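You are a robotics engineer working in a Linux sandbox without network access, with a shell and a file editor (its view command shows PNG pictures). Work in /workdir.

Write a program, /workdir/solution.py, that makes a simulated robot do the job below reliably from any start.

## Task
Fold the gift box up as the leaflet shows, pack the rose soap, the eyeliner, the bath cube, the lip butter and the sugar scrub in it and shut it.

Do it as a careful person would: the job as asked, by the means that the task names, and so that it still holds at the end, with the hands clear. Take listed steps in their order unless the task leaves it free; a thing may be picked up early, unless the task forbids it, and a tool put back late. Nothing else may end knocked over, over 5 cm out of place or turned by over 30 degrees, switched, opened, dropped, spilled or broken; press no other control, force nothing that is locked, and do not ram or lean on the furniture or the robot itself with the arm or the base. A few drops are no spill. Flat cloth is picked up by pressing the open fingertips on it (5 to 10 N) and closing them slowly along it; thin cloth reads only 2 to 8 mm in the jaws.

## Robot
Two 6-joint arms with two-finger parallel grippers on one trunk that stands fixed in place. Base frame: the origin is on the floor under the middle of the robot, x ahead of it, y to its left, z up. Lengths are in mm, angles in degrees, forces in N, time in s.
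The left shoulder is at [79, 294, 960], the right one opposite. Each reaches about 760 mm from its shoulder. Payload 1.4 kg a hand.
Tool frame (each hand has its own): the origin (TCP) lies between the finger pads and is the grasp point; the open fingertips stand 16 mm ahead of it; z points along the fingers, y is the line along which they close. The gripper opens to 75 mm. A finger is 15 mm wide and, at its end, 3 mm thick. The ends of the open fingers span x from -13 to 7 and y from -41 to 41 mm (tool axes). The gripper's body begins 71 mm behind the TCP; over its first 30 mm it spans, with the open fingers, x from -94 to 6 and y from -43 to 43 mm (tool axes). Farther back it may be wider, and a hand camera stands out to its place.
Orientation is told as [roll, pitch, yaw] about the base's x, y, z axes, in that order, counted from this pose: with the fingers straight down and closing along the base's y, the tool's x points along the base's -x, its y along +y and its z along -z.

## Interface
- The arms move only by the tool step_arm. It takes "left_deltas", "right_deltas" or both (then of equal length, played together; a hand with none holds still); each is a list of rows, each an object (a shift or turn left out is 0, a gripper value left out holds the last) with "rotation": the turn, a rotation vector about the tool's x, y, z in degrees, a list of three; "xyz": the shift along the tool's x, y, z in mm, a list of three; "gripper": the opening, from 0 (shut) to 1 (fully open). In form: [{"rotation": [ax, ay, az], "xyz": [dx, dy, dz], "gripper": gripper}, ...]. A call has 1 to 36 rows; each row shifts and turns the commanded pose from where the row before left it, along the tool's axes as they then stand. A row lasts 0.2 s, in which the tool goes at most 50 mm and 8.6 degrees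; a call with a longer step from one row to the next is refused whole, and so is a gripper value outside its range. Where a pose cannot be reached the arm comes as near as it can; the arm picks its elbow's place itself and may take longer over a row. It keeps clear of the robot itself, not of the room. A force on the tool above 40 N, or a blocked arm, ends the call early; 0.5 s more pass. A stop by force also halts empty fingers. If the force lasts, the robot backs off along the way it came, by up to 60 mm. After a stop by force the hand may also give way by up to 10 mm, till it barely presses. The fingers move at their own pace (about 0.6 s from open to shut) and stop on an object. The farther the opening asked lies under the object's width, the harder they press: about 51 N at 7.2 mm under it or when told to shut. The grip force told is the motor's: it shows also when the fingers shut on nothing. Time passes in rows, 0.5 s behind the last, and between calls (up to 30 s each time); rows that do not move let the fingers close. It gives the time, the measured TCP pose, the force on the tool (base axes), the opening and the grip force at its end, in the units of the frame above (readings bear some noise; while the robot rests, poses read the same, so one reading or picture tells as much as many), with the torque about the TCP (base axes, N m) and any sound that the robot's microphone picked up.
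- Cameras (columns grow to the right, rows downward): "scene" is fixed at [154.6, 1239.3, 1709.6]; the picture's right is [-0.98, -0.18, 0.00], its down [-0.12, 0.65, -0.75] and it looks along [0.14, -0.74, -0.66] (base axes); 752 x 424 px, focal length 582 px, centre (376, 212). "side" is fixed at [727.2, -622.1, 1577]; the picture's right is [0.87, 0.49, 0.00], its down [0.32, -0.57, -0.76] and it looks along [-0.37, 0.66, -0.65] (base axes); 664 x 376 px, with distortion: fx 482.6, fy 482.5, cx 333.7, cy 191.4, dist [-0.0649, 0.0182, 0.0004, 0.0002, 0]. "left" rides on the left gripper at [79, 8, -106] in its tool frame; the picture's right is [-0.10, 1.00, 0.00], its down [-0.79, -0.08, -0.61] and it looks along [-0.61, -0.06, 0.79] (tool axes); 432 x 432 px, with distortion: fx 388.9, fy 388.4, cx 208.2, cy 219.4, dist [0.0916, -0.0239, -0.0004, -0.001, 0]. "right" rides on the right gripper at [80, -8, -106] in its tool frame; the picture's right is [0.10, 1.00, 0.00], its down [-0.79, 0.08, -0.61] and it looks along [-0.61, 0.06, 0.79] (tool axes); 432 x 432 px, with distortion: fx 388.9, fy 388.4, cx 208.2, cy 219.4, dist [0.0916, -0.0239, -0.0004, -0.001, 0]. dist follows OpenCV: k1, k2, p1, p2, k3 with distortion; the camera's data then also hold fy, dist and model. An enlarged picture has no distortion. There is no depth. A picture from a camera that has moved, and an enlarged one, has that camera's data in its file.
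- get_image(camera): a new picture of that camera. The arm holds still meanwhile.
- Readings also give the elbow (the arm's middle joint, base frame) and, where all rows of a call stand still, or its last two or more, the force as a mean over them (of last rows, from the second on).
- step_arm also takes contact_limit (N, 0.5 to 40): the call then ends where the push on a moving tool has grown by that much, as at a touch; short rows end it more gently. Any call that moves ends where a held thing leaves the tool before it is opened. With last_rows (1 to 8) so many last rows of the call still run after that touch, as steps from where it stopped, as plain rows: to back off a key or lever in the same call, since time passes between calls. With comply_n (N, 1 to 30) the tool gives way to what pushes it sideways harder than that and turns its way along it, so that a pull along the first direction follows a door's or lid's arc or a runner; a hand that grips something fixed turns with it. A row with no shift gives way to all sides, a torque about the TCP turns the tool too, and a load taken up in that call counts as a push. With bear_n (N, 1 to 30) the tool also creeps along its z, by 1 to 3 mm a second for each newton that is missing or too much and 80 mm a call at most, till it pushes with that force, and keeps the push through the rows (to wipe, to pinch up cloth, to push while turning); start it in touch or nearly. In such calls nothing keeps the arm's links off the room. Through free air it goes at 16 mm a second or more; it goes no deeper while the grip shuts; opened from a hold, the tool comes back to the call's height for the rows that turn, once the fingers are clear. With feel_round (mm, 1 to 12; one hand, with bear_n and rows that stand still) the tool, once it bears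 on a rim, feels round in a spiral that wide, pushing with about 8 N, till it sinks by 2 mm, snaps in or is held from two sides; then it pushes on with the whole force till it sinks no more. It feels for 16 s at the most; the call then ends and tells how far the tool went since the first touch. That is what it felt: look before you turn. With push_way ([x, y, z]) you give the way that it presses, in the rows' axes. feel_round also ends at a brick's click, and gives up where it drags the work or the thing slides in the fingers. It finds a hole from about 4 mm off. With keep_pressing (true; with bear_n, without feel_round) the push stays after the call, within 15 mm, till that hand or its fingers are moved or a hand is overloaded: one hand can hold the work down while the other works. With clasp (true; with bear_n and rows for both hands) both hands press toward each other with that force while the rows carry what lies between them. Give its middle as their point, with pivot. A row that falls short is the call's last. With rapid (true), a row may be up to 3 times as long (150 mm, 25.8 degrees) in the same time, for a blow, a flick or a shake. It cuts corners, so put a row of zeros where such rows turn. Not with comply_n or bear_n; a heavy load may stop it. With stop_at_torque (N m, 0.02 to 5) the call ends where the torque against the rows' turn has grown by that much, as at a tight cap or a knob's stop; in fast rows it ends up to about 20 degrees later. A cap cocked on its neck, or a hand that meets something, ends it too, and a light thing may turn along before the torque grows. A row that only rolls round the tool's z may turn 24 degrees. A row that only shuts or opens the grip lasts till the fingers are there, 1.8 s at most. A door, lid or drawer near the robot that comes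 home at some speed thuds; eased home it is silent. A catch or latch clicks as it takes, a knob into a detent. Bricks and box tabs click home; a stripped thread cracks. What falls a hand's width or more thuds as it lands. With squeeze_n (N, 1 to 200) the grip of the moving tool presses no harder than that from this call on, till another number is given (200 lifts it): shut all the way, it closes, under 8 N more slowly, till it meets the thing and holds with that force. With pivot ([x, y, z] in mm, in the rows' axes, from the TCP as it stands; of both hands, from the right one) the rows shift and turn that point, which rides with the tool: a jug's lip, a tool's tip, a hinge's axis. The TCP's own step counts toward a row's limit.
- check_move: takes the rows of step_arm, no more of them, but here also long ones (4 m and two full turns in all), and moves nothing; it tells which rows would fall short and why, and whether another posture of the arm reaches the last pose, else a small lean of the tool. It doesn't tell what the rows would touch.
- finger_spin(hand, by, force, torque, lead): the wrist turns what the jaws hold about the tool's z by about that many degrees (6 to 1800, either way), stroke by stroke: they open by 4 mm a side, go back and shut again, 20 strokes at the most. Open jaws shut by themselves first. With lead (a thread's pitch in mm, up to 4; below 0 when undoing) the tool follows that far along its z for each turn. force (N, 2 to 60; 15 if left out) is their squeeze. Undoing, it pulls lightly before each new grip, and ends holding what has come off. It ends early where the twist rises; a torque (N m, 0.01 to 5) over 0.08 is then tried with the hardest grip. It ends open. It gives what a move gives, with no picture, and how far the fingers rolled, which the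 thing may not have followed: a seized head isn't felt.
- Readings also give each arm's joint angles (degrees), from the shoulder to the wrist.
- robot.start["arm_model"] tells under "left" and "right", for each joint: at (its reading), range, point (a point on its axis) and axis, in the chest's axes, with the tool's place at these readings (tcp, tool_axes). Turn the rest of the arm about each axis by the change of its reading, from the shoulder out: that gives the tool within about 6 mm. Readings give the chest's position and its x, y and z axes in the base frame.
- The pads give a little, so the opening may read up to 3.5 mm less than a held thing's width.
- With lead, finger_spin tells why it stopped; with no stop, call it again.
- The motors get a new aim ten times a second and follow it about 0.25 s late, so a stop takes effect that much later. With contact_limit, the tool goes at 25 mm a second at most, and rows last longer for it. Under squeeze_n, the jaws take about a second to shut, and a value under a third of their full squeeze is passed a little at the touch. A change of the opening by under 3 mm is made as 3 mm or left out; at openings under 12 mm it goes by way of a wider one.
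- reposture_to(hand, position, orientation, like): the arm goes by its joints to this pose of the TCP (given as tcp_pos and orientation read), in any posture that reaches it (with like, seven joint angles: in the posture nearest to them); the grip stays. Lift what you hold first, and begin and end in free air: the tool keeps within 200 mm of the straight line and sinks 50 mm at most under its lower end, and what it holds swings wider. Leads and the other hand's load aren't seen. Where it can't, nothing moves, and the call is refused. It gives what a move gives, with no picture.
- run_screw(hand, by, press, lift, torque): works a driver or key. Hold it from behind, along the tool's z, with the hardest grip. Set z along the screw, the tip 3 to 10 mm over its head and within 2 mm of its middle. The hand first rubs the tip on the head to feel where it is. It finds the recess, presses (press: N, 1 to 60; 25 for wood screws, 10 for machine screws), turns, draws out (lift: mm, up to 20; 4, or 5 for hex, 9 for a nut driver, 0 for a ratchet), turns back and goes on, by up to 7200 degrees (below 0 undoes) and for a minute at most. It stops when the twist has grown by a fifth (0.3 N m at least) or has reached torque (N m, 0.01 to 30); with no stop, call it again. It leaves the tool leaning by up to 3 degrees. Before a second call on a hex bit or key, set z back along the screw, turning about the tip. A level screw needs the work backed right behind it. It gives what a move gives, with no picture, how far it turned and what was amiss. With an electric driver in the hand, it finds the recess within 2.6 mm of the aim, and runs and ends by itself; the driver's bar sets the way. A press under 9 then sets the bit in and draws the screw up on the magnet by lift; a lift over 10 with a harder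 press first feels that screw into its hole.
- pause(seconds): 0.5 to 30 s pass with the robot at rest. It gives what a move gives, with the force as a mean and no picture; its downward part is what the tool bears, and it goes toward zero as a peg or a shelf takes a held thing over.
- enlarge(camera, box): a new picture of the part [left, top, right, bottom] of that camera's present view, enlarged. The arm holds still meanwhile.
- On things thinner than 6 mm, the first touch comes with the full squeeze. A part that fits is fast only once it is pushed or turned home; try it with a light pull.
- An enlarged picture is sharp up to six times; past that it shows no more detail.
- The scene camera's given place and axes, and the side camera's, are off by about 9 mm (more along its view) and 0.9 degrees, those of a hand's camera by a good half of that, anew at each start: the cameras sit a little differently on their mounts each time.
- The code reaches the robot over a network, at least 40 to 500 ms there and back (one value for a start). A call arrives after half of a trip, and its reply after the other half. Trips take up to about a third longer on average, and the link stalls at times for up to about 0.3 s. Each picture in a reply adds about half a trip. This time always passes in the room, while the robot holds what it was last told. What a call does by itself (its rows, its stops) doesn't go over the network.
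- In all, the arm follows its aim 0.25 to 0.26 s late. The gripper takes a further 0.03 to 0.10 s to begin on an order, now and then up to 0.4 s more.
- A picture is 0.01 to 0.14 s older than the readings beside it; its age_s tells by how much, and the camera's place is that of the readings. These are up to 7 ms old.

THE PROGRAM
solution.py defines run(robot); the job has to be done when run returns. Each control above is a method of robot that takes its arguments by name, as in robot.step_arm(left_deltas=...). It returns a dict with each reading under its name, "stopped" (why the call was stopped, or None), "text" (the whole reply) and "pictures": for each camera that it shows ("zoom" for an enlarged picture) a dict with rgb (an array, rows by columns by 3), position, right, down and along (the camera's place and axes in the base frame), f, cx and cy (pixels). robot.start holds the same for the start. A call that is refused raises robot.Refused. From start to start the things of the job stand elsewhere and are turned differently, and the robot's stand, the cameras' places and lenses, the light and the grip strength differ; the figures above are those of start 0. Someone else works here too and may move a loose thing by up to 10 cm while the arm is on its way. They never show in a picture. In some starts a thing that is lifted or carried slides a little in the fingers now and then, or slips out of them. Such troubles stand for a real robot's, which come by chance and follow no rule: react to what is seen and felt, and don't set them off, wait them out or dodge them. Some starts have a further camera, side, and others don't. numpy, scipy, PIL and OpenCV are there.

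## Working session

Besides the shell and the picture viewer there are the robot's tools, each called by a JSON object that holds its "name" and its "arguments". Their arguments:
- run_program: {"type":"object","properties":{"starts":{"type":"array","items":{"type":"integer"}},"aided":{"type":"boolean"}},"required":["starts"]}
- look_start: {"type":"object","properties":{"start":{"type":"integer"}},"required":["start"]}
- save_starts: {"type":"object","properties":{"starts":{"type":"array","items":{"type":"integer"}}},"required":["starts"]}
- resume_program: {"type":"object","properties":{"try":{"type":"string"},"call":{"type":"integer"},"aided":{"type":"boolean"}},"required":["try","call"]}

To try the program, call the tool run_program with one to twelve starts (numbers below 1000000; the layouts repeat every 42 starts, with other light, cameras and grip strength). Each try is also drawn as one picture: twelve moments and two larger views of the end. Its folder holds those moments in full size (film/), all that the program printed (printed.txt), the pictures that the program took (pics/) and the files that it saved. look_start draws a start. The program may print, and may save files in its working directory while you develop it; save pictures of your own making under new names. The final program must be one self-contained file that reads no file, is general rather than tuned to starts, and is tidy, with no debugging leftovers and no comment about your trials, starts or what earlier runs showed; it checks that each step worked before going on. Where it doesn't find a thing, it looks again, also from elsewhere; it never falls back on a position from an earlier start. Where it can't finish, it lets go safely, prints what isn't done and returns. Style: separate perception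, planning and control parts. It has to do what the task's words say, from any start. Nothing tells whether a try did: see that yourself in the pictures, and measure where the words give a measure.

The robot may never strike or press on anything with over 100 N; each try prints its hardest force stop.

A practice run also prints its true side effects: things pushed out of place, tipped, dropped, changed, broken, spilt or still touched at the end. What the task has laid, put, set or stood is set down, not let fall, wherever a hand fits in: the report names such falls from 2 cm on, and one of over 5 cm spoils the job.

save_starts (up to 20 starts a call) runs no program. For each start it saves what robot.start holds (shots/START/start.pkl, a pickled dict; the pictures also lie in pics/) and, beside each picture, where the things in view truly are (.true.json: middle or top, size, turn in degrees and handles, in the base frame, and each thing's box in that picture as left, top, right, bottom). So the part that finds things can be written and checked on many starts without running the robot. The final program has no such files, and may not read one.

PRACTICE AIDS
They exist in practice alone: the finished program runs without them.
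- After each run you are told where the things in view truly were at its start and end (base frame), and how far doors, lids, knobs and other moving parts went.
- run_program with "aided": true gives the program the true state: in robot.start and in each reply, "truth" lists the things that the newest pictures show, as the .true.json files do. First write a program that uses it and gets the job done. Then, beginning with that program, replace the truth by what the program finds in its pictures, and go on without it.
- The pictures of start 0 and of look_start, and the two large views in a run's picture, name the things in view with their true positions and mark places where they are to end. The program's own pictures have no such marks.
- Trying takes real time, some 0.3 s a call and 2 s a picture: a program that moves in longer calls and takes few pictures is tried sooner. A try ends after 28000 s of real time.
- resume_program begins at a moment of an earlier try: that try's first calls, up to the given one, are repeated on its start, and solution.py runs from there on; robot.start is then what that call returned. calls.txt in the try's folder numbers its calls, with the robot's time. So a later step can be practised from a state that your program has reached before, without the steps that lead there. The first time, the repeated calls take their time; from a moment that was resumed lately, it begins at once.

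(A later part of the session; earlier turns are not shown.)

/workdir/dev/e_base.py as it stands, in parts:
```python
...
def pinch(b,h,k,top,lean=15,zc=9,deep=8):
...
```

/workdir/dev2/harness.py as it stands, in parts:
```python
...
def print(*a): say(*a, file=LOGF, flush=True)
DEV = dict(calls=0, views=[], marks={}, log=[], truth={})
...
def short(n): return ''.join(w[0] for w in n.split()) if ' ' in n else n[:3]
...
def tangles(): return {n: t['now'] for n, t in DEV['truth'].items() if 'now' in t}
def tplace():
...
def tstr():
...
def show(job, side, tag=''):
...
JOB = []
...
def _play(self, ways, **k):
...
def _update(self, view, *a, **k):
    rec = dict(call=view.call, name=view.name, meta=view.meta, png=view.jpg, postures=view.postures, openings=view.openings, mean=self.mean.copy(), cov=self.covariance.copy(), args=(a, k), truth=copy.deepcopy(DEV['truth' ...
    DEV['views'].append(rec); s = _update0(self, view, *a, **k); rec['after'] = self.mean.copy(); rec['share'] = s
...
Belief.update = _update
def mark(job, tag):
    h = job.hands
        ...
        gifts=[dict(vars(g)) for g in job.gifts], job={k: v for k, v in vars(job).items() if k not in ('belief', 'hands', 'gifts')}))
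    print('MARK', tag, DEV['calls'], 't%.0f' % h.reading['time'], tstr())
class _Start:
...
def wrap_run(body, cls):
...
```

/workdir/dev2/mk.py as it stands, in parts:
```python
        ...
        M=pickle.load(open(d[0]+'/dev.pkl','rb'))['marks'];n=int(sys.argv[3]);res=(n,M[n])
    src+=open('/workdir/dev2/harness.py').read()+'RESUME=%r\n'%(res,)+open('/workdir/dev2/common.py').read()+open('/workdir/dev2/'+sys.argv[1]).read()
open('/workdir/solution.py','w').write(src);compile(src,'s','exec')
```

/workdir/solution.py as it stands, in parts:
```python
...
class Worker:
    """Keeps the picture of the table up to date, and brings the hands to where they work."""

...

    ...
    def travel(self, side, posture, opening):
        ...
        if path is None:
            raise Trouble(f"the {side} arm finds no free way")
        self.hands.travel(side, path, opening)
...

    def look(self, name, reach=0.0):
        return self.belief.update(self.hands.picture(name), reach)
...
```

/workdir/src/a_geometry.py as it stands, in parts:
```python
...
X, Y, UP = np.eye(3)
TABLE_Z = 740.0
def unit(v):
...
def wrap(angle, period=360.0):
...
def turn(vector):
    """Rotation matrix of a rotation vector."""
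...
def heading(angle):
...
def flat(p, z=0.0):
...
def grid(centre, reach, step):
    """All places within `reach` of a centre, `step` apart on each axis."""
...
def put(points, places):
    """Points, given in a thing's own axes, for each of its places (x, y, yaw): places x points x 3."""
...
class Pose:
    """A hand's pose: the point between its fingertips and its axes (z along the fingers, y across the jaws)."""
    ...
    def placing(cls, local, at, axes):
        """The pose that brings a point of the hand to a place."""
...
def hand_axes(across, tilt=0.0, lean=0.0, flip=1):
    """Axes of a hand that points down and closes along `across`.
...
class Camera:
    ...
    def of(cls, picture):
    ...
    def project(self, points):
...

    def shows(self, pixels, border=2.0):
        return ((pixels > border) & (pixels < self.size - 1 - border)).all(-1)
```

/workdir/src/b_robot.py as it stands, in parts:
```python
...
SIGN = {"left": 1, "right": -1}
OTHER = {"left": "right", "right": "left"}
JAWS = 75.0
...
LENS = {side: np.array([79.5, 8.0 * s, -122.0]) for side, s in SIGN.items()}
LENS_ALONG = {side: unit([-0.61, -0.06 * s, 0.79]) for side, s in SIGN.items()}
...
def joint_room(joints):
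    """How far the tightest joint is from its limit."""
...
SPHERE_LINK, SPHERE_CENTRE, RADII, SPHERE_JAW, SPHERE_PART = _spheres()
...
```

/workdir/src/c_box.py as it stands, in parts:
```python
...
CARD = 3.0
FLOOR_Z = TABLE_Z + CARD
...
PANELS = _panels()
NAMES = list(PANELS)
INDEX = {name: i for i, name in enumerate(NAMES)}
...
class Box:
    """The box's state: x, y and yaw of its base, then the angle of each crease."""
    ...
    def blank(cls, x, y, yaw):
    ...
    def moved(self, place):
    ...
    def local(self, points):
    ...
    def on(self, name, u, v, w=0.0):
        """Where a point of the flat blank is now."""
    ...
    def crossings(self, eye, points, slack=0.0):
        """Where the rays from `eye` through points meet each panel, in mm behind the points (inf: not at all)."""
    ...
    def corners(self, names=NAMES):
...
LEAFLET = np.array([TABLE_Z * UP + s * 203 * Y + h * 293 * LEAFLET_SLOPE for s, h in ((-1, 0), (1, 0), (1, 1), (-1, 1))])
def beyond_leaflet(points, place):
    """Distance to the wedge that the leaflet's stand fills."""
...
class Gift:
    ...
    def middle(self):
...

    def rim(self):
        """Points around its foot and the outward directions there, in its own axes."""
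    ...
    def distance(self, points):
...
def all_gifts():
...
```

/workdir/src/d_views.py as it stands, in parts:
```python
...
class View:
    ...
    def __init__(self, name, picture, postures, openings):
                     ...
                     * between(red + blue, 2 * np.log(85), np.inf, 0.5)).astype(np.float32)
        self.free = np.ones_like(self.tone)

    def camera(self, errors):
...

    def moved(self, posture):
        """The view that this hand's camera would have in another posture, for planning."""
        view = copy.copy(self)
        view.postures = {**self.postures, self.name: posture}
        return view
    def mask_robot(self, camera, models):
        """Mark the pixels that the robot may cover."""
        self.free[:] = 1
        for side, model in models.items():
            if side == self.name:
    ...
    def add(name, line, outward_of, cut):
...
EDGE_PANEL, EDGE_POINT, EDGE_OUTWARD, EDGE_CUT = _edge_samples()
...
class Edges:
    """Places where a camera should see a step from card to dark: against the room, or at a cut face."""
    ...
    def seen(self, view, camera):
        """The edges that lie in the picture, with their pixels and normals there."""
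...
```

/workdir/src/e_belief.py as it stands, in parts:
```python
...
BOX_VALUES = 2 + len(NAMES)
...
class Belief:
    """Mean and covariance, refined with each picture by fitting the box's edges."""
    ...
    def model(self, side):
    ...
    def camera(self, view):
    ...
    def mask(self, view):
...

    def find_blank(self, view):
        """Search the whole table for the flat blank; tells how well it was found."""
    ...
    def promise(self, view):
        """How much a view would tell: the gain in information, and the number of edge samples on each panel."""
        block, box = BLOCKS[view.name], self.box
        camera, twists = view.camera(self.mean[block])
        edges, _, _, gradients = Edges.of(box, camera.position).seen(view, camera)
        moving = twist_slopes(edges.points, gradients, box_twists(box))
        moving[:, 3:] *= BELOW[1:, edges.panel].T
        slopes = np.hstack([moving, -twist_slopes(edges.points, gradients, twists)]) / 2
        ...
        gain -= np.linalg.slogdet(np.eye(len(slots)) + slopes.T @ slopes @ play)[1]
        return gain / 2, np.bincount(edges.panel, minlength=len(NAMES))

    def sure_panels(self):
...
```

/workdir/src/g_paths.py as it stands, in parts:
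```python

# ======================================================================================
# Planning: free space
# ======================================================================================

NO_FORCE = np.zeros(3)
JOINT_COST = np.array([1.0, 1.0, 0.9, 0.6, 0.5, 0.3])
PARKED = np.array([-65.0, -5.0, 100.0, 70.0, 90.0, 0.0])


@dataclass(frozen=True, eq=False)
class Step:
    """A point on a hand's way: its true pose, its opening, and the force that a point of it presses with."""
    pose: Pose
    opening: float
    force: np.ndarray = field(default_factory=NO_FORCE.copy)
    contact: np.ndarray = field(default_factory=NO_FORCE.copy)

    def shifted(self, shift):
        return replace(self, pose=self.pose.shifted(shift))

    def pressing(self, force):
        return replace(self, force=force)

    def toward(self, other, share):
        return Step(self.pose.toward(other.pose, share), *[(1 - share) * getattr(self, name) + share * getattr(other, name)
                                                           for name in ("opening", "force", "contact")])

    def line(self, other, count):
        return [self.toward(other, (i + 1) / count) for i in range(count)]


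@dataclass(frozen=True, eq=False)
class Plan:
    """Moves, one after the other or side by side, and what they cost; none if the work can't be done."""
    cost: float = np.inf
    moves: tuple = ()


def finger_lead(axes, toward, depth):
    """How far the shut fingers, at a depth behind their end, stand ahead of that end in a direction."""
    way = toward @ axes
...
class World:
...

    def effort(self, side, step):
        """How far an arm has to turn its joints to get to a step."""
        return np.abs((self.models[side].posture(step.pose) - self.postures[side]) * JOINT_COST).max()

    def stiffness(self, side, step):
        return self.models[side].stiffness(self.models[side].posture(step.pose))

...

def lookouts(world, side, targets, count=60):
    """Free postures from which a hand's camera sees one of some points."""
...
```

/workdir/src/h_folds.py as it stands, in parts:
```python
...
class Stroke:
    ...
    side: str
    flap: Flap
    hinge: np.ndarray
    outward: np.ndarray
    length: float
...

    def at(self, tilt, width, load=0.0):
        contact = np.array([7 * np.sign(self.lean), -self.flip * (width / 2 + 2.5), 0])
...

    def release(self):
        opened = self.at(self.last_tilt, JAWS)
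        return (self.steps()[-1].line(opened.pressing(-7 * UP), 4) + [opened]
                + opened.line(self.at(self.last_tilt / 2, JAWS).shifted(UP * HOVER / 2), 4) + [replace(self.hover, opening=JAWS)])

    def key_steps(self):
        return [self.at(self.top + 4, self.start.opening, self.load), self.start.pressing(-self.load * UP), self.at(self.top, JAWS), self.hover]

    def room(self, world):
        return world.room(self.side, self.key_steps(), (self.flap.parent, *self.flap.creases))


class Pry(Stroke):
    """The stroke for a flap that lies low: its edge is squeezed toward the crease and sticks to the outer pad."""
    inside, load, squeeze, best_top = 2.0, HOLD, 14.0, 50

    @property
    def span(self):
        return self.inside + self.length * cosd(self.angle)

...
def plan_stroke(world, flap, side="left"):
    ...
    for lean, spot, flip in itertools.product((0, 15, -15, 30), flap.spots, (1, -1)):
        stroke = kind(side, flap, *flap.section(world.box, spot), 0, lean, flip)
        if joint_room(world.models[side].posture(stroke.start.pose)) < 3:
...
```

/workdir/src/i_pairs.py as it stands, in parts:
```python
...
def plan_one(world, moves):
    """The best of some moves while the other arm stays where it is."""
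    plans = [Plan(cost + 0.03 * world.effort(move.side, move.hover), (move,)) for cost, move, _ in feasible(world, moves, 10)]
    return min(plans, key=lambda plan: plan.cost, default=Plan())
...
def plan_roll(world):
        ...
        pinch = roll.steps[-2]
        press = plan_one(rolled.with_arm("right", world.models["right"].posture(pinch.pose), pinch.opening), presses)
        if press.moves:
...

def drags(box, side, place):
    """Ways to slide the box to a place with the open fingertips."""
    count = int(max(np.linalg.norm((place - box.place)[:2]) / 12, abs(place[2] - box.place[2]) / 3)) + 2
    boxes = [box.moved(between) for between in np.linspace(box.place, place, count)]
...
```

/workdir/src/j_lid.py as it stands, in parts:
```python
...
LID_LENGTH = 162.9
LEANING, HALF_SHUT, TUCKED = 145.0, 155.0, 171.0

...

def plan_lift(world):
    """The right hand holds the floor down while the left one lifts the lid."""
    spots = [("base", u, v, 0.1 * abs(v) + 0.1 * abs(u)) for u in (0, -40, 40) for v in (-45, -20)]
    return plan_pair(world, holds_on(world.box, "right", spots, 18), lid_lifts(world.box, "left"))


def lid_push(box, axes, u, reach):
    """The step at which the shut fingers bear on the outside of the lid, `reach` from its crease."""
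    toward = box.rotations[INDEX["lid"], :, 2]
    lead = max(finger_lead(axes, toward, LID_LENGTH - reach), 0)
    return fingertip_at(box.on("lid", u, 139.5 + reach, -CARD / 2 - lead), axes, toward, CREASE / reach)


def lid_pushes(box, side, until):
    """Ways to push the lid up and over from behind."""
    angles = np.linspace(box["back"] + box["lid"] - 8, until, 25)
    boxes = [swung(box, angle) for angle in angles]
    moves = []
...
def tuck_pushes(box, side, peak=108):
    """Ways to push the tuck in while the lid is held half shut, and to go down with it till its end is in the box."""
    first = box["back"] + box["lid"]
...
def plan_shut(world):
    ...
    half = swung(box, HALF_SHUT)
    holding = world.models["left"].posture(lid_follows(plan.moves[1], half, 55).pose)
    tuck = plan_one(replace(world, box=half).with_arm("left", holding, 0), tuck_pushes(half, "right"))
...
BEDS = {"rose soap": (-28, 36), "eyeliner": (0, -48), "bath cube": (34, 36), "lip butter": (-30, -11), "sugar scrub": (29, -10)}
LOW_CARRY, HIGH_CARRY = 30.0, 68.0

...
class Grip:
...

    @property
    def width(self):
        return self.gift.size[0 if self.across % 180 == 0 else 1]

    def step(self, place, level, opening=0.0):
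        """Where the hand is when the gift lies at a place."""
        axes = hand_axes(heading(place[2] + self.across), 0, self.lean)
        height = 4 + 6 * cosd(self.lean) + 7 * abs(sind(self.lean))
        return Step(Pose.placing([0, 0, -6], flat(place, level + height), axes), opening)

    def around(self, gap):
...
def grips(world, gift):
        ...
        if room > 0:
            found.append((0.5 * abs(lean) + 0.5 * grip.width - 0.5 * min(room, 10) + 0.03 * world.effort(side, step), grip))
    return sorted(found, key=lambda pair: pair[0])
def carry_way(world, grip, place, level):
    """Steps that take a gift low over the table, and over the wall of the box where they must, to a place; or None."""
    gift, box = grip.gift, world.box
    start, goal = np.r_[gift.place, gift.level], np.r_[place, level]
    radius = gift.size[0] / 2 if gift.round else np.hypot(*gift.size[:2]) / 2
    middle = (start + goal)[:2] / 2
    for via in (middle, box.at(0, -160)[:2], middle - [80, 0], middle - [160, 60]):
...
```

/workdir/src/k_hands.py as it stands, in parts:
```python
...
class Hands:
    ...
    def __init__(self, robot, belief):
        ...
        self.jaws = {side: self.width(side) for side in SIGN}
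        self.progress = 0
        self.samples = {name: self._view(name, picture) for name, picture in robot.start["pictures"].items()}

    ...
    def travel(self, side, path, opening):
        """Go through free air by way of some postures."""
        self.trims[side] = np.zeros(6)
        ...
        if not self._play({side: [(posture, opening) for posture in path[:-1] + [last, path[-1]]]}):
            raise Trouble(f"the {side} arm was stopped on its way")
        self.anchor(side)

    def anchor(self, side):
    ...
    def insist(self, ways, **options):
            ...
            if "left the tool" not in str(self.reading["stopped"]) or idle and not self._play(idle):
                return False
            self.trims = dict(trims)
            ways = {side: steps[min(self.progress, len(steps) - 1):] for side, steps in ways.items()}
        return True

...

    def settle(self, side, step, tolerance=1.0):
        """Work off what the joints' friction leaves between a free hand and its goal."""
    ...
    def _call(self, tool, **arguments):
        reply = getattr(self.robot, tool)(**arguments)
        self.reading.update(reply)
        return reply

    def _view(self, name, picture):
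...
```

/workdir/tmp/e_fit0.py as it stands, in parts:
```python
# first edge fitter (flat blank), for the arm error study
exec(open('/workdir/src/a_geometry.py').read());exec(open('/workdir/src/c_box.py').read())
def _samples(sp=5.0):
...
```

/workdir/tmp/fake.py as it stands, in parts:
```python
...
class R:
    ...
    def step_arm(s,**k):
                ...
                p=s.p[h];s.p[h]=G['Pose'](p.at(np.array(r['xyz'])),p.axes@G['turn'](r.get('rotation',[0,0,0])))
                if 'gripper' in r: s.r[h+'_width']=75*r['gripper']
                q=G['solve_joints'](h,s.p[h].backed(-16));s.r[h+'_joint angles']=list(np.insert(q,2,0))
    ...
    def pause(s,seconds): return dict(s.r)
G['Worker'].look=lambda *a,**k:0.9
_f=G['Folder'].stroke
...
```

```bash
cd /workdir; python3 - <<'E'
p='/workdir/src/i_pairs.py';s=open(p).read()
s=s[:s.index('\n\ndef drags(')]
open(p,'w').write(s)

p='/workdir/src/j_lid.py';s=open(p).read()
a=s.index('def plan_lift');b=s.index('def lid_push(box')
s=s[:a]+s[b:]
s=s.replace('''

# ======================================================================================
# Planning: the gifts''','''

def plan_lift(world):
    """The right hand holds the floor down while the left one lifts the lid, where the box can then be packed and shut."""
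    box = world.box
    lifted = replace(world, box=swung(box, 35))
    later = plan_one(lifted.alone("right"), holds_on(box, "right", [("base", 40, 45, 0)], 0)).cost
    if later == np.inf or (later := later + plan_shut(lifted).cost) == np.inf:
        return Plan()
    spots = [("base", u, v, 0.1 * abs(v) + 0.1 * abs(u)) for u in (0, -40, 40) for v in (-45, -20)]
    holds = [replace(hold, steps=2 * hold.steps, boxes=[box, swung(box, UPRIGHT)]) for hold in holds_on(box, "right", spots, 18)]
    plan = plan_pair(world, holds, lid_lifts(box, "left"))
    return Plan(plan.cost + later, plan.moves)


# ======================================================================================
# Planning: the gifts''')
s=s.replace("LEANING, HALF_SHUT, TUCKED = 145.0,","UPRIGHT, LEANING, HALF_SHUT, TUCKED = 92.0, 145.0,")
s=s.replace("30.0, 68.0","30.0, 72.0")
s=s.replace('''    gift, box = grip.gift, world.box
''','''    gift, box, radius = grip.gift, world.box, grip.gift.radius
''').replace('''    radius = gift.size[0] / 2 if gift.round else np.hypot(*gift.size[:2]) / 2
''','')
s+='''

# ======================================================================================
# Planning: where to work
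# ======================================================================================

HOME = np.array([395.0, 135.0, 0.0])  # where both arms reach the box well
SIDES = ("left side", "right side")
EARS = ("left back ear", "right back ear", "right front ear", "left front ear")
WINGS = ("left wing", "right wing")
MOVING_COST = 14.0


class Table:
    """The part of the table's top that is known to be there: around the things on it, and in front of the robot."""
    DIRECTIONS = np.array([heading(side + skew) for side in range(0, 360, 90) for skew in (-15, 0, 15)])

    def __init__(self, box, leaflet, gifts):
        points = np.vstack([box.corners(), put(LEAFLET, leaflet), [gift.middle for gift in gifts], [[300, 0, 0], [300, 400, 0]]])
        self.reaches = (points @ self.DIRECTIONS.T).max(0) + 30

    def holds(self, points, radius=0.0):
        return (points @ self.DIRECTIONS.T + radius < self.reaches).all(-1)


def slide(box, place):
    """The box on its way to a place."""
    count = int(max(np.linalg.norm((place - box.place)[:2]) / 14, abs(place[2] - box.place[2]) / 3)) + 2
    return [box.moved(between) for between in np.linspace(box.place, place, count)]


def pulls(boxes, side):
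    """Ways to slide the box by a side wall that stands."""
    moves = []
    for name, v, lean, flip in itertools.product(SIDES, (0, 35, -35), (0, 15, -15, 30, -30), (1, -1)):
        if boxes[0][name] > 60:
            sign = PANELS[name].outward[0]
            steps = [Step(Pose(box.on(name, sign * 104, v), hand_axes(sign * box.axes[:, 0], box[name] - 90, lean, flip)), 0) for box in boxes]
            steps[0] = replace(steps[0], opening=30)
            moves.append(Move(side, steps[0].shifted(UP * 55), steps, (name,), 0.05 * abs(v - 20) + 0.3 * abs(lean), boxes))
    return moves


def drags(boxes, side):
    """Ways to slide the flat blank with the open fingertips; it follows best if they bear on its middle."""
    moves, lying = [], tuple(name for name in NAMES if boxes[0].corners([name])[:, 2].max() < FLOOR_Z + 2)
    for u, v, yaw, lean in itertools.product((0, -40, 40, -80), (60, 20, 110), range(0, 360, 30), (0, 15, -15, 30)):
        contact = np.array([7.0 * np.sign(lean), 0, 0])
        poses = [Pose.placing(contact, box.at(u, v, CARD), box.axes @ hand_axes(heading(yaw), 0, lean)) for box in boxes]
        pull = (poses[-1].point - poses[0].point) / max(np.linalg.norm(poses[-1].point - poses[0].point), 15)
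        steps = [Step(pose, JAWS, 12 * (0.4 * pull - UP), contact) for pose in poses]
        moves.append(Move(side, Step(poses[0], JAWS).shifted(UP * HOVER), steps, lying, 0.2 * np.hypot(u, v - 60) + 0.4 * abs(lean), boxes))
    return moves


def plan_slide(world, place):
    boxes = slide(world.box, place)
    return plan_one(world.alone("left"), pulls(boxes, "left") or drags(boxes, "left"))


def beyond_work(points, boxes, spheres):
    """Distance of points to some states of the box and to the spheres of arms at work."""
    distances = [box.distances(points).min(0) for box in boxes]
    return np.min(distances + [(spatial.distance.cdist(points, centres) - RADII).min(1) for centres in spheres], 0)


def in_the_way(gifts, boxes, spheres=()):
    distances = beyond_work(np.array([gift.middle for gift in gifts]), boxes, spheres)
    return [gift for gift, distance in zip(gifts, distances) if distance < gift.radius + 18 and gift.level == TABLE_Z]


def best_place(world, table, planner):
    """The place for the box at which some work is best done, if it is worth moving for, and the plan for that work there.

    Gifts count as a cost only, since they can be set aside.
    """
    box, bare = world.box, world.without(*world.gifts)
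    best_place, best_plan = None, planner(bare)
    best_cost = best_plan.cost
    places = grid(HOME, (100, 175, 24), (20, 35, 8))
    extras = (MOVING_COST + (0 if max(box[name] for name in SIDES) > 60 else 25)
              + np.linalg.norm((places - HOME) * [0.12, 0.06, 0.35], axis=1))
    gap = min(beyond_leaflet(box.corners(), world.leaflet).min() - 2, 15)
    for extra, place in sorted(zip(extras, places), key=lambda pair: pair[0]):
        if extra + 0.5 * min(best_plan.cost, 30) >= best_cost:
            break
        boxes = [box.moved(between) for between in np.linspace(box.place, place, 6)[1:]]
        if (not table.holds(boxes[-1].corners(["base", "lid"])).all()
                or min(beyond_leaflet(b.carry(EDGE_PANEL, EDGE_POINT), world.leaflet).min() for b in boxes) < gap):
            continue
        extra += 4 * len(in_the_way(world.gifts, boxes))
        plan = planner(replace(bare, box=boxes[-1]))
        if extra + plan.cost < best_cost:
            nearby = max(planner(replace(bare, box=box.moved(place + shift * X))).cost for shift in (-6, 6))
            cost = extra + plan.cost + np.clip(nearby - plan.cost, 0, 15)
            if cost < best_cost and plan_slide(bare, place).moves:
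                best_place, best_plan, best_cost = place, plan, cost
    return best_place, best_plan


def aside_places(world, table, gift, boxes, spheres):
    """Free places for a gift, with their costs: best is well clear of all later work, and easy to reach."""
    points = grid((430, -200, TABLE_Z + 10), (250, 250, 0), (25, 25, 1))
    gaps = np.min([other.distance(points) for other in world.gifts if other is not gift], 0) - gift.radius
    free = (table.holds(points, gift.radius) & (beyond_work(points, boxes, spheres) > gift.radius + 30) & (gaps > 20)
            & (beyond_leaflet(points, world.leaflet) > gift.radius + 30))
    later = beyond_work(points, [Box.blank(*HOME), Box.blank(*HOME - 60 * Y)], ()) - gift.radius
    costs = 0.4 * np.maximum(70 - later, 0) + 0.3 * np.maximum(45 - gaps, 0) + 0.03 * np.linalg.norm(points - gift.middle, axis=1)
    chosen = np.flatnonzero(free)[np.argsort(costs[free])[:40]]
    return [(*points[i, :2], gift.place[2] + turned, costs[i]) for i in chosen for turned in (0, -45, 45)]
'''
s=s.replace("best_place, best_plan = None","chosen, best_plan = None").replace("best_place, best_plan, best_cost = place","chosen, best_plan, best_cost = place").replace("return best_place, best_plan","return chosen, best_plan")
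s=s.replace("gap = min(beyond_leaflet(box.corners(), world.leaflet)","gap = min(beyond_leaflet(box.carry(EDGE_PANEL, EDGE_POINT), world.leaflet)")
open(p,'w').write(s)

p='/workdir/src/g_paths.py';s=open(p).read()
s=s[:s.index('def lookouts')]+'''def lookouts(world, side, targets, distances, random, count=40):
    """Free postures from which a hand's camera sees one of some points, from within a range of distances."""
    postures = []
    for _ in range(15 * count):
        axes = turn([*random.uniform(-45, 45, 2), 0]) @ hand_axes(heading(random.uniform(0, 360)))
        sight = axes @ LENS_ALONG[side]
        if sight[2] < -0.55:
            eye = targets[random.integers(len(targets))] - sight * random.uniform(*distances)
            postures.append(world.models[side].posture(Pose.placing(LENS[side], eye, axes)))
    postures = np.array(postures)[joint_room(np.array(postures)) > 8]
    return postures[world.clearance(side, postures, JAWS) > 12][:count] if len(postures) else postures
'''
s=s.replace('''        """How far an arm has to turn its joints to get to a step."""
        return np.abs((self.models[side].posture(step.pose) - self.postures[side]) * JOINT_COST).max()''','''        """How far an arm has to turn its joints to get to a posture."""
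        return np.abs((posture - self.postures[side]) * JOINT_COST).max()''').replace("def effort(self, side, step)","def effort(self, side, posture)")
s=s.replace('''    def stiffness(self, side, step):
        return self.models[side].stiffness(self.models[side].posture(step.pose))''','''    def posture(self, side, step):
        return self.models[side].posture(step.pose)

    def stiffness(self, side, step):
        return self.models[side].stiffness(self.posture(side, step))''')
open(p,'w').write(s)
for f,pairs in (('i_pairs',[("world.effort(move.side, move.hover), (move,)) for","world.effort(move.side, world.posture(move.side, move.hover)), (move,))\n             for"),('world.models["right"].posture(pinch.pose)','world.posture("right", pinch)')]),
  ('j_lid',[("world.effort(side, step)","world.effort(side, world.posture(side, step))"),('world.models["left"].posture(lid_follows(plan.moves[1], half, 55).pose)','world.posture("left", lid_follows(plan.moves[1], half, 55))')]),
  ('k_hands',[("        self.progress = 0\n","        self.progress, self.clicks = 0, 0\n"),("        self.reading.update(reply)\n","        self.reading.update(reply)\n        self.clicks += \"\".join(re.findall(r\"heard:.*\", reply[\"text\"])).count(\"click\")\n")]),
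  ('e_belief',[('''        camera, twists = view.camera(self.mean[block])
        edges, _, _, gradients = Edges.of(box, camera.position).seen(view, camera)
''','''        camera, twists = view.camera(self.mean[block])
        self.mask(view)
        edges, _, _, gradients = Edges.of(box, camera.position).seen(view, camera)
'''),('''the gain in information, and the number of edge samples on each panel."""''','''the gain in information, and more if it shows panels that are in doubt."""'''),
  ('''        return gain / 2, np.bincount(edges.panel, minlength=len(NAMES))
''','''        telling = (np.abs(moving[:, 3:]) > 0.25)[edges.cut].sum(0)
        return gain / 2 + 2 * np.tanh(telling / 20)[self.doubts()[3:] > 2].sum()

    def doubts(self):
        """The spread of the box's values, as far as it doesn't come from the errors of arms and cameras."""
        return np.sqrt(np.diag(np.linalg.inv(np.linalg.inv(self.covariance)[:BOX_VALUES, :BOX_VALUES])))
'''),
  ('''    def find_blank''','''    def expect(self, angles=None):
        """Allow for what a hand's work may have done to the box; `angles` gives mean and spread for some creases."""
        self.expect_place(self.box.place, 8, 3)
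        self.loosen(np.arange(3, BOX_VALUES), np.where(self.mean[3:BOX_VALUES] > 8, 0.7, 0.3))
        for name, (angle, spread) in (angles or {}).items():
            self.expect_angle(name, angle, spread)

    def find_blank''')]),
  ('d_views',[("        self.free[:] = 1\n","        self.free = np.ones_like(self.tone)\n")]),
  ('c_box',[('''    def rim(self):''','''    def found(self, place, level):
        """Take a new place; of the turns that look alike, the one nearest to the last is kept."""
        if self.place is not None:
            period = 1e-6 if self.round else 90 if self.size[0] < 1.2 * self.size[1] else 180
            place = flat(place, self.place[2] + wrap(place[2] - self.place[2], period))
        self.place, self.level = place, level

    def rim(self):''')])):
    p='/workdir/src/%s.py'%f;s=open(p).read()
    for a,b in pairs:
        assert a in s,(f,a); s=s.replace(a,b)
    open(p,'w').write(s)
E
cat > src/m_job.py <<'E'


# ======================================================================================
# Control: looking and moving about
# ======================================================================================

GOOD_FIT = 0.55
PLAIN_SIGHT = 0.7


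def moves_of(plan, work):
    if not plan.moves:
        raise Trouble(f"the hands find no room to {work}")
    return plan.moves


class Worker:
    """Keeps the picture of the table up to date, and brings the hands to where they work."""

    def __init__(self, robot):
        self.belief = Belief()
        self.hands = Hands(robot, self.belief)
        self.gifts, self.leaflet, self.table = all_gifts(), None, None
        self.calibrated, self.busy, self.random = set(), set(), np.random.default_rng(0)

    @property
    def box(self):
        return self.belief.box

    @property
    def idle(self):
        return [side for side in SIGN if side not in self.busy]

    @property
    def world(self):
        return World(self.box, self.leaflet, [gift for gift in self.gifts if gift.place is not None],
                     {side: self.belief.model(side) for side in SIGN}, {side: self.hands.posture(side) for side in SIGN},
                     dict(self.hands.jaws), {side: 0 if side in self.calibrated else 20 for side in SIGN})

    def travel(self, side, posture, opening):
        for _ in range(3):
            path = self.world.route(side, posture, max(opening, self.hands.jaws[side]))
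            if path and self.hands.travel(side, path, opening):
                return
            if not path and posture is not PARKED and OTHER[side] in self.idle:
                self.park(OTHER[side])
        raise Trouble(f"the {side} arm finds no free way")

    def park(self, side):
        self.travel(side, PARKED, self.hands.jaws[side])

    def make_way(self, side, steps):
        """Park the other arm if it is idle and near some steps of this one."""
        world, other = self.world, OTHER[side]
        spheres = world.models[other].spheres(world.postures[other], JAWS)
        if other in self.idle and (between_arms(world.spheres(side, steps), spheres) - RADII).min() < 15:
            self.park(other)

    def go(self, side, step):
        self.make_way(side, [step])
        self.travel(side, self.belief.model(side).posture(step.pose, exact=True), step.opening)

    def approach(self, move):
        self.make_way(move.side, move.key_steps())
        self.go(move.side, move.hover)
        self.busy.add(move.side)

    def begin(self, move):
        self.approach(move)
        self.hands.settle(move.side, move.hover, 2.0)
        if not self.hands.move(move.side, move.steps[0]):
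            raise Trouble(f"the {move.side} hand met something")

    def work(self, ways, **options):
        if not self.hands.insist(ways, **options):
            raise Trouble(f"the {' and '.join(ways)} hand was stopped")

    def let_go(self, side, gap=0.0, way=UP * HOVER):
        """Stop pressing, open the jaws by a gap, and draw the hand back."""
        step = self.hands.step(side)
        if gap:
            step = replace(step, opening=min(self.hands.width(side) + gap, JAWS))
        self.hands.insist({side: [step, step, step] + step.line(step.shifted(way), 4)}, squeeze_n=200)
        self.busy.discard(side)

    def look(self, name, reach=0.0):
        """Fit the box to a new picture; gives how well it fits."""
        frame = None if name in SIGN else self.belief.camera(self.hands.samples[name]).frame(self.box.corners(), 25 + reach / 2)
        return self.belief.update(self.hands.picture(name, frame), reach)

    def look_well(self, sides, distances, reach=0.0):
        """Look at the box from where one of some hands learns most."""
        world, best = self.world, (-np.inf, None, None)
        for side in sides:
            for posture in lookouts(world, side, self.box.corners(), distances, self.random):
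                gain = self.belief.promise(self.hands.samples[side].moved({**world.postures, side: posture}))
                best = max(best, (gain - 0.02 * world.effort(side, posture), side, posture), key=lambda option: option[0])
        if best[1] is None:
            return 0.0
        self.travel(*best[1:], JAWS)
        return self.look(best[1], reach)

    def inspect(self, reach=0.0):
        """Look at the box till its place and its creases are known."""
        self.look("scene", reach)
        for attempt in range(8):
            if self.look_well(self.idle, (220, 380), reach) < GOOD_FIT:
                if attempt % 2:
                    reach = 110.0
                    self.belief.expect_place(self.box.place, 30, 10)
                    self.look("scene", reach)
            elif self.belief.doubts()[:3].max() < 2 and self.belief.doubts().max() < 3 + attempt:
                return
        raise Trouble("the box can't be made out")

    def find_box(self):
        """Find the blank and the leaflet, and learn how the arms and cameras truly stand."""
        scene = self.hands.picture("scene")
        self.belief.mask(scene)
        self.leaflet = find_leaflet(scene, self.belief.camera(scene))[0]
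        for name in ("scene", "left", "right"):
            view = scene if name == "scene" else self.hands.picture(name)
            if self.belief.find_blank(view) > 0.1 and self.belief.update(view) > GOOD_FIT:
                break
        else:
            raise Trouble("the blank can't be seen")
        for side in SIGN:
            if sum(self.look_well([side], (190, 330)) > GOOD_FIT for _ in range(5)) < 3:
                raise Trouble(f"the {side} camera can't make the blank out")
            self.calibrated.add(side)
            self.park(side)
        self.look("scene")
        later = self.hands.picture("scene")
        self.belief.mask(later)
        self.leaflet = max((find_leaflet(view, self.belief.camera(view)) for view in (scene, later)), key=lambda found: found[1])[0]


# ======================================================================================
# Control: the gifts
# ======================================================================================

class Carrier(Worker):
    """Finds the gifts and carries them."""

    def sight(self, gift, view):
        self.belief.mask(view)
        return find_gift(view, self.belief.camera(view), gift, self.box, self.leaflet)

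    def spot(self, gift, view):
        """Take a gift's place from a picture if it plainly shows there."""
        score, place, level = self.sight(gift, view)
        if score > PLAIN_SIGHT:
            gift.found(place, level)
        return score > PLAIN_SIGHT

    def look_down(self, point):
        """A picture of a point from as steeply above as a hand can take it, or None."""
        world, options = self.world, []
        for side in self.idle:
            for posture in lookouts(world, side, [point], (210, 300), self.random):
                eye = world.models[side].pose(posture).at(LENS[side])
                if world.box.crossings(eye, point + grid((0, 0, 0), (25, 25, 0), (25, 25, 1))).min() > 0:
                    options.append((unit(eye - point)[2] - 0.002 * world.effort(side, posture), side, posture))
        if not options:
            return None
        _, side, posture = max(options, key=lambda option: option[0])
        self.travel(side, posture, JAWS)
        return self.hands.picture(side)

    def seek(self, gift):
        """Find a gift with a hand's camera: where the scene camera shows it, where it last lay, then all around."""
        score, hint, _ = self.sight(gift, self.hands.picture("scene"))
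        likely = [place for place in (hint if score > 0.5 else None, gift.place) if place is not None]
        around = grid((440, -60, 0), (190, 280, 0), (127, 140, 1))
        around = around[np.argsort(np.linalg.norm(around - flat((likely or [self.box.at(0, -300)])[-1]), axis=1))]
        for place in likely + list(around):
            view = self.look_down(flat(place, TABLE_Z + 22))
            if view and self.spot(gift, view):
                return view
        raise Trouble(f"the {gift.name} can't be found")

    def find_gifts(self):
        scene, views = self.hands.picture("scene"), []
        for gift in self.gifts:
            self.spot(gift, scene)
        for gift in self.gifts:
            if not any(self.spot(gift, view) for view in views):
                views.append(self.seek(gift))
        self.table = Table(self.box, self.leaflet, self.gifts)

    def reach_for(self, gift, goals, level):
        """Bring a hand over a gift, following it if it has been moved; gives the plan to carry it from there."""
        for _ in range(6):
            plan = plan_carry(self.world, gift, goals, level)
            if plan is None:
                raise Trouble(f"the hands find no way to carry the {gift.name}")
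            grip, before = plan[0], gift.place
            self.make_way(grip.side, plan[2])
            self.go(grip.side, grip.around(JAWS).shifted(UP * 50))
            if not self.spot(gift, self.hands.picture(grip.side)):
                self.seek(gift)
            if np.abs(gift.place - before).max() < 10 and (plan := plan_carry(self.world, gift, goals, level, [(0, grip)])):
                return plan
        raise Trouble(f"the {gift.name} doesn't stay in its place")

    def carry(self, gift, goals, level):
        """Take a gift to one of some places, set it down, and see where it lies."""
        grip, place, steps = self.reach_for(gift, goals, level)
        side, hands, around = grip.side, self.hands, grip.around(9)
        self.busy.add(side)
        hands.move(side, around.shifted(UP * 24))
        hands.settle(side, around.shifted(UP * 24))
        done = hands.move(side, around, 8) and hands.follow({side: [replace(around, opening=0)] * 2}, squeeze_n=14)
        if done and abs(hands.width(side) - grip.width) < 9 and hands.follow({side: steps[:-1]}) and hands.width(side) > 10:
            hands.touch(side, steps[-1])
            gift.place, gift.level = place, level
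        self.let_go(side, 9)
        hands.follow({side: [replace(hands.step(side), opening=JAWS)] * 2})
        if not self.spot(gift, hands.picture(side)):
            self.seek(gift)

    def clear(self, boxes, spheres):
        """Set the gifts aside that lie in the way of some work."""
        for _ in range(3 * len(self.gifts)):
            gifts = in_the_way(self.gifts, boxes, spheres)
            if not gifts:
                return
            gift = min(gifts, key=lambda gift: (grips(self.world, gift) or [(np.inf,)])[0][0])
            self.carry(gift, aside_places(self.world, self.table, gift, boxes, spheres), TABLE_Z)
        raise Trouble("the gifts can't be cleared away")

    def pack(self):
        for gift in self.gifts:
            for attempt in itertools.count():
                if gift.level > TABLE_Z and np.linalg.norm(self.box.local(gift.middle)[:2] - BEDS[gift.name]) < 9 + 3 * attempt:
                    break
                if attempt == 4:
                    raise Trouble(f"the {gift.name} doesn't come to lie in the box")
                self.carry(gift, beds(self.box, gift), FLOOR_Z)


# ======================================================================================
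# Control: the box
# ======================================================================================

class Folder(Carrier):
    """Folds the box and shuts it."""

    def arrange(self, planner, work):
        """Move the box, and the gifts in its way, till a planner finds good moves for some work; gives these."""
        for attempt in range(5):
            world = self.world
            place, plan = best_place(world, self.table, planner)
            if place is None or attempt > 1:
                crowded = planner(world)
                if crowded.moves and (attempt > 1 or crowded.cost < plan.cost + 8):
                    return crowded.moves
            spheres = [centres for move in moves_of(plan, work) for centres in world.spheres(move.side, move.key_steps())]
            self.clear([self.box] if place is None else slide(self.box, place), spheres)
            if place is not None:
                self.slide(*moves_of(plan_slide(self.world, place), "slide the box"))
        raise Trouble(f"the hands find no room to {work}")

    def slide(self, move):
        side, steps = move.side, move.steps
        if steps[0].force.any():
            self.approach(move)
            rise = UP * self.hands.touch(side, steps[0].pressing(NO_FORCE))
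            steps = [step.shifted(rise) for step in [steps[0].pressing(steps[0].force * UP)] * 2 + steps]
        else:
            self.begin(move)
            steps = [replace(steps[0], opening=0)] * 2 + steps[1:]
        self.work({side: steps}, squeeze_n=15)
        self.let_go(side, 26)
        self.belief.expect_place(move.boxes[-1].place, 15, 5)
        self.belief.expect()
        self.inspect()

    def hold(self, hold):
        side, step = hold.side, hold.steps[0]
        self.approach(hold)
        free = step.pressing(NO_FORCE)
        rise = UP * self.hands.touch(side, free)
        self.work({side: free.shifted(rise).line(step.shifted(rise), 4)[1:]})

    def stroke(self, flap, work):
        """Make one stroke at a flap, staying at its peak so that the crease sets, and see what it has done."""
        hands = self.hands
        stroke, = self.arrange(lambda world: plan_stroke(world, flap), work)
        side = stroke.side
        self.approach(stroke)
        self.look(side)
        stroke = stroke.renewed(self.box)
        stroke = replace(stroke, hinge=stroke.hinge + UP * hands.touch(side, stroke.start))
        if hands.insist({side: stroke.press() + stroke.steps()}, squeeze_n=stroke.squeeze):
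            hands.wait(stroke.seconds)
            hands.insist({side: stroke.release()}, squeeze_n=200)
        else:
            here = hands.step(side)
            opened = replace(here, opening=JAWS).shifted(UP * ((JAWS - here.opening) / 2 * abs(here.pose.axes[2, 1]) + 5))
            hands.insist({side: here.line(opened, 5) + opened.line(replace(stroke.hover, opening=JAWS), 6)}, squeeze_n=200)
        self.busy.discard(side)
        self.belief.expect({flap.creases[-1]: stroke.outcome})
        self.inspect()
        return stroke

    def fold(self, name, goal, least):
        """Bend a flap till it rests at its goal, or till more strokes would gain nothing."""
        flap, full_strokes = FLAPS[name], 0
        for _ in range(12):
            if flap.angle(self.box) >= (goal if full_strokes < 3 else least):
                return
            full_strokes += self.stroke(flap, f"fold the {name} up").peak == flap.peak
        if flap.angle(self.box) < least:
            raise Trouble(f"the {name} doesn't stay up")

    def fold_sides(self):
        for name in sorted(SIDES, key=lambda name: plan_stroke(self.world, FLAPS[name]).cost):
            self.fold(name, 82, 76)

    def fold_ears(self):
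        """Fold the four ears in. The inner wall's edge is eased off the table first, as there is no room for that later."""
        if max(self.box[ear] for ear in EARS[2:]) < 20:
            self.fold("inner", 14, 10)
        for ear in EARS:
            for attempt in itertools.count():
                if self.box[ear] > 72 - 4 * attempt:
                    break
                if attempt == 4:
                    raise Trouble(f"the {ear} doesn't stay in")
                self.push_ear(ear)

    def push_ear(self, ear):
        hold, push = self.arrange(lambda world: plan_ear(world, ear), f"fold the {ear} in")
        wall = PANELS[ear].parent
        self.hold(hold)
        self.begin(push)
        self.belief.expect({ear: (85, 20), wall: (self.box[wall] - 4, 3.5)})
        self.work({push.side: push.steps})
        self.hands.wait(2)
        self.work({push.side: [step.pressing(NO_FORCE) for step in push.steps[-2:-7:-1]]})
        self.let_go(push.side)
        self.let_go(hold.side)
        self.inspect()

    def roll_front(self):
        """Fold the front wall up and roll it over the ears till its tabs sit in the floor's slots."""
        for attempt in itertools.count():
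            if self.box["front"] > 82 and self.box["top"] + self.box["inner"] > 168:
                return
            if attempt == 3:
                raise Trouble("the front wall's tabs don't take")
            for name in SIDES:
                if self.box[name] < 82:
                    self.stroke(replace(FLAPS[name], peak=95), f"set the {name} upright")
            hold, roll = self.arrange(plan_roll, "roll the front wall")
            self.hold(hold)
            self.begin(roll)
            self.belief.expect({name: (angle, 3) for name, angle in zip(FRONT_WALL + SIDES, ROLL[-1][:3] + (88,) * 4)})
            locked = False
            try:
                for first, second in zip(roll.steps, roll.steps[1:]):
                    self.work({roll.side: first.line(second, 4)}, squeeze_n=30)
                self.let_go(hold.side)
                locked = self.lock(roll.side, hold.side)
            finally:
                angles = ((90, 2), (90, 2), (90, 2)) if locked else ((55, 20), (30, 5), (68, 20))
                self.belief.expect(dict(zip(FRONT_WALL, angles)))
            self.let_go(roll.side, 30 if locked else 52)
            self.inspect()

    def lock(self, pinching, pressing):
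        """Press the rolled wall's top down, easing and renewing the pinch on it, till the tabs click."""
        hands, clicks = self.hands, self.hands.clicks
        self.look(pressing)
        press, = moves_of(plan_one(self.world, ridge_presses(self.box, pressing)), "press the front wall home")
        self.approach(press)
        ridge = press.steps[0].shifted(UP * hands.touch(pressing, press.steps[0]))
        for force in (12, 22, 29, 35, 35, 37):
            if hands.clicks > clicks + 1:
                break
            hands.follow({pressing: [ridge.pressing(-force * UP)] * 4})
            if force > 20:
                hands.grip(pinching, 13, squeeze_n=200)
                hands.grip(pinching, 0)
        self.let_go(pressing)
        return hands.clicks > clicks

    def fold_lid_flaps(self):
        for name in WINGS:
            self.fold(name, 83, 79)
        self.fold("tuck", 52, 42)

    def raise_back(self):
        """Lift the lid by its tuck, then push it upright, which folds the back wall up."""
        if self.box["back"] > 25:
            return
        hold, lift = self.arrange(plan_lift, "lift the lid")
        side = lift.side
        self.hold(hold)
        self.begin(lift)
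        self.belief.expect({"back": (20, 10), "tuck": (self.box["tuck"], 4)})
        self.work({side: [replace(lift.steps[0], opening=0)] * 2 + lift.steps[1:14]}, squeeze_n=15)
        self.hands.wait(3)
        self.work({side: lift.steps[14:]})
        self.let_go(side, 21, -60 * lift.steps[-1].pose.axes[:, 2])
        self.inspect()
        push, = moves_of(plan_one(self.world, lid_pushes(self.box, side, UPRIGHT)), "push the lid up")
        self.begin(push)
        self.belief.expect({"back": (36, 10), "lid": (self.box["lid"], 2)})
        self.work({side: push.steps})
        self.hands.wait(4)
        self.work({side: [step.pressing(NO_FORCE) for step in push.steps[:1:-2]]})
        self.let_go(side, 0, 45 * (UP + self.box.axes[:, 1]))
        self.let_go(hold.side)
        self.inspect()
        if self.box["back"] < 15:
            raise Trouble("the back wall doesn't stay up")

    def shut(self):
        """Push the lid over, tuck its flap in behind the front wall, and press it down."""
        for attempt in itertools.count():
            if self.box["back"] + self.box["lid"] > 175:
                return
            if attempt == 3:
                raise Trouble("the lid doesn't stay shut")
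            hold, push, _ = self.arrange(plan_shut, "shut the lid")
            self.hold(hold)
            self.begin(push)
            try:
                self.tuck_in(hold, push)
            finally:
                self.belief.expect({"back": (88, 4), "lid": (88, 15), "tuck": (85, 3), **{name: (88, 2) for name in WINGS}})
            self.inspect()

    def tuck_in(self, hold, push):
        box, side = self.box, push.side
        self.work({side: push.steps})
        self.work({side: [lid_follows(push, swung(box, LEANING), reach) for reach in np.linspace(130, 55, 6)]})
        self.let_go(hold.side, 0, -100 * hold.steps[0].pose.axes[:, 2])
        self.work({side: [lid_follows(push, swung(box, angle), 55) for angle in np.linspace(LEANING, HALF_SHUT, 4)]})
        self.belief.expect({"back": (90, 2), "lid": (HALF_SHUT - 90, 4)})
        self.look_well([hold.side], (220, 380))
        box = self.box
        tuck, = moves_of(plan_one(self.world, tuck_pushes(swung(box, HALF_SHUT), hold.side)), "push the tuck in")
        self.begin(tuck)
        self.work({tuck.side: tuck.steps[:10]})
        self.work({tuck.side: tuck.steps[10:], side: [lid_follows(push, state, 55) for state in tuck.boxes[10:]]})
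        self.let_go(tuck.side, 0, 50 * UP - 40 * box.axes[:, 1])
        self.work({side: [lid_follows(push, swung(box, TUCKED + 2), reach).pressing(-4 * UP) for reach in np.linspace(55, 135, 6)]})
        self.work({side: [lid_follows(push, swung(box, angle), 135).pressing(-6 * UP) for angle in np.linspace(TUCKED + 2, 180, 6)]})
        self.hands.wait(4)
        self.let_go(side)


# ======================================================================================
# Control: the job
# ======================================================================================

def run(robot):
    folder = Folder(robot)
    tasks = [("find the box", folder.find_box), ("find the gifts", folder.find_gifts), ("fold the sides up", folder.fold_sides),
             ("fold the ears in", folder.fold_ears), ("roll the front wall", folder.roll_front),
             ("fold the lid's flaps", folder.fold_lid_flaps), ("fold the back wall up", folder.raise_back),
             ("pack the gifts", folder.pack), ("shut the lid", folder.shut), ("draw the hands back", folder.withdraw)]
    for done, (_, task) in enumerate(tasks):
        for attempt in range(4):
            try:
                if attempt:
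                    folder.recover()
                task()
                break
            except (Trouble, robot.Refused) as trouble:
                reason = trouble
                folder.release()
        else:
            print(f"Not done: {', '.join(name for name, _ in tasks[done:])}. Reason: {reason}.")
            return
    print("The box is folded, packed and shut.")
E
python3 - <<'E'
def ed(f,pairs):
    p='/workdir/src/%s.py'%f;s=open(p).read()
    for a,b in pairs:
        assert a in s,(f,a); s=s.replace(a,b)
    open(p,'w').write(s)
open('/workdir/tmp/ed.py','w').write('''def ed(f,*pairs):
    p='/workdir/src/%s.py'%f if '/' not in f else '/workdir/'+f;s=open(p).read()
    for a,b in zip(pairs[::2],pairs[1::2]):
        assert a in s,(f,a); s=s.replace(a,b)
    open(p,'w').write(s)
def between(f,a,b,new):
    p='/workdir/src/%s.py'%f if '/' not in f else '/workdir/'+f;s=open(p).read();i=s.index(a);j=s.index(b,i) if b else len(s)
    open(p,'w').write(s[:i]+new+s[j:])
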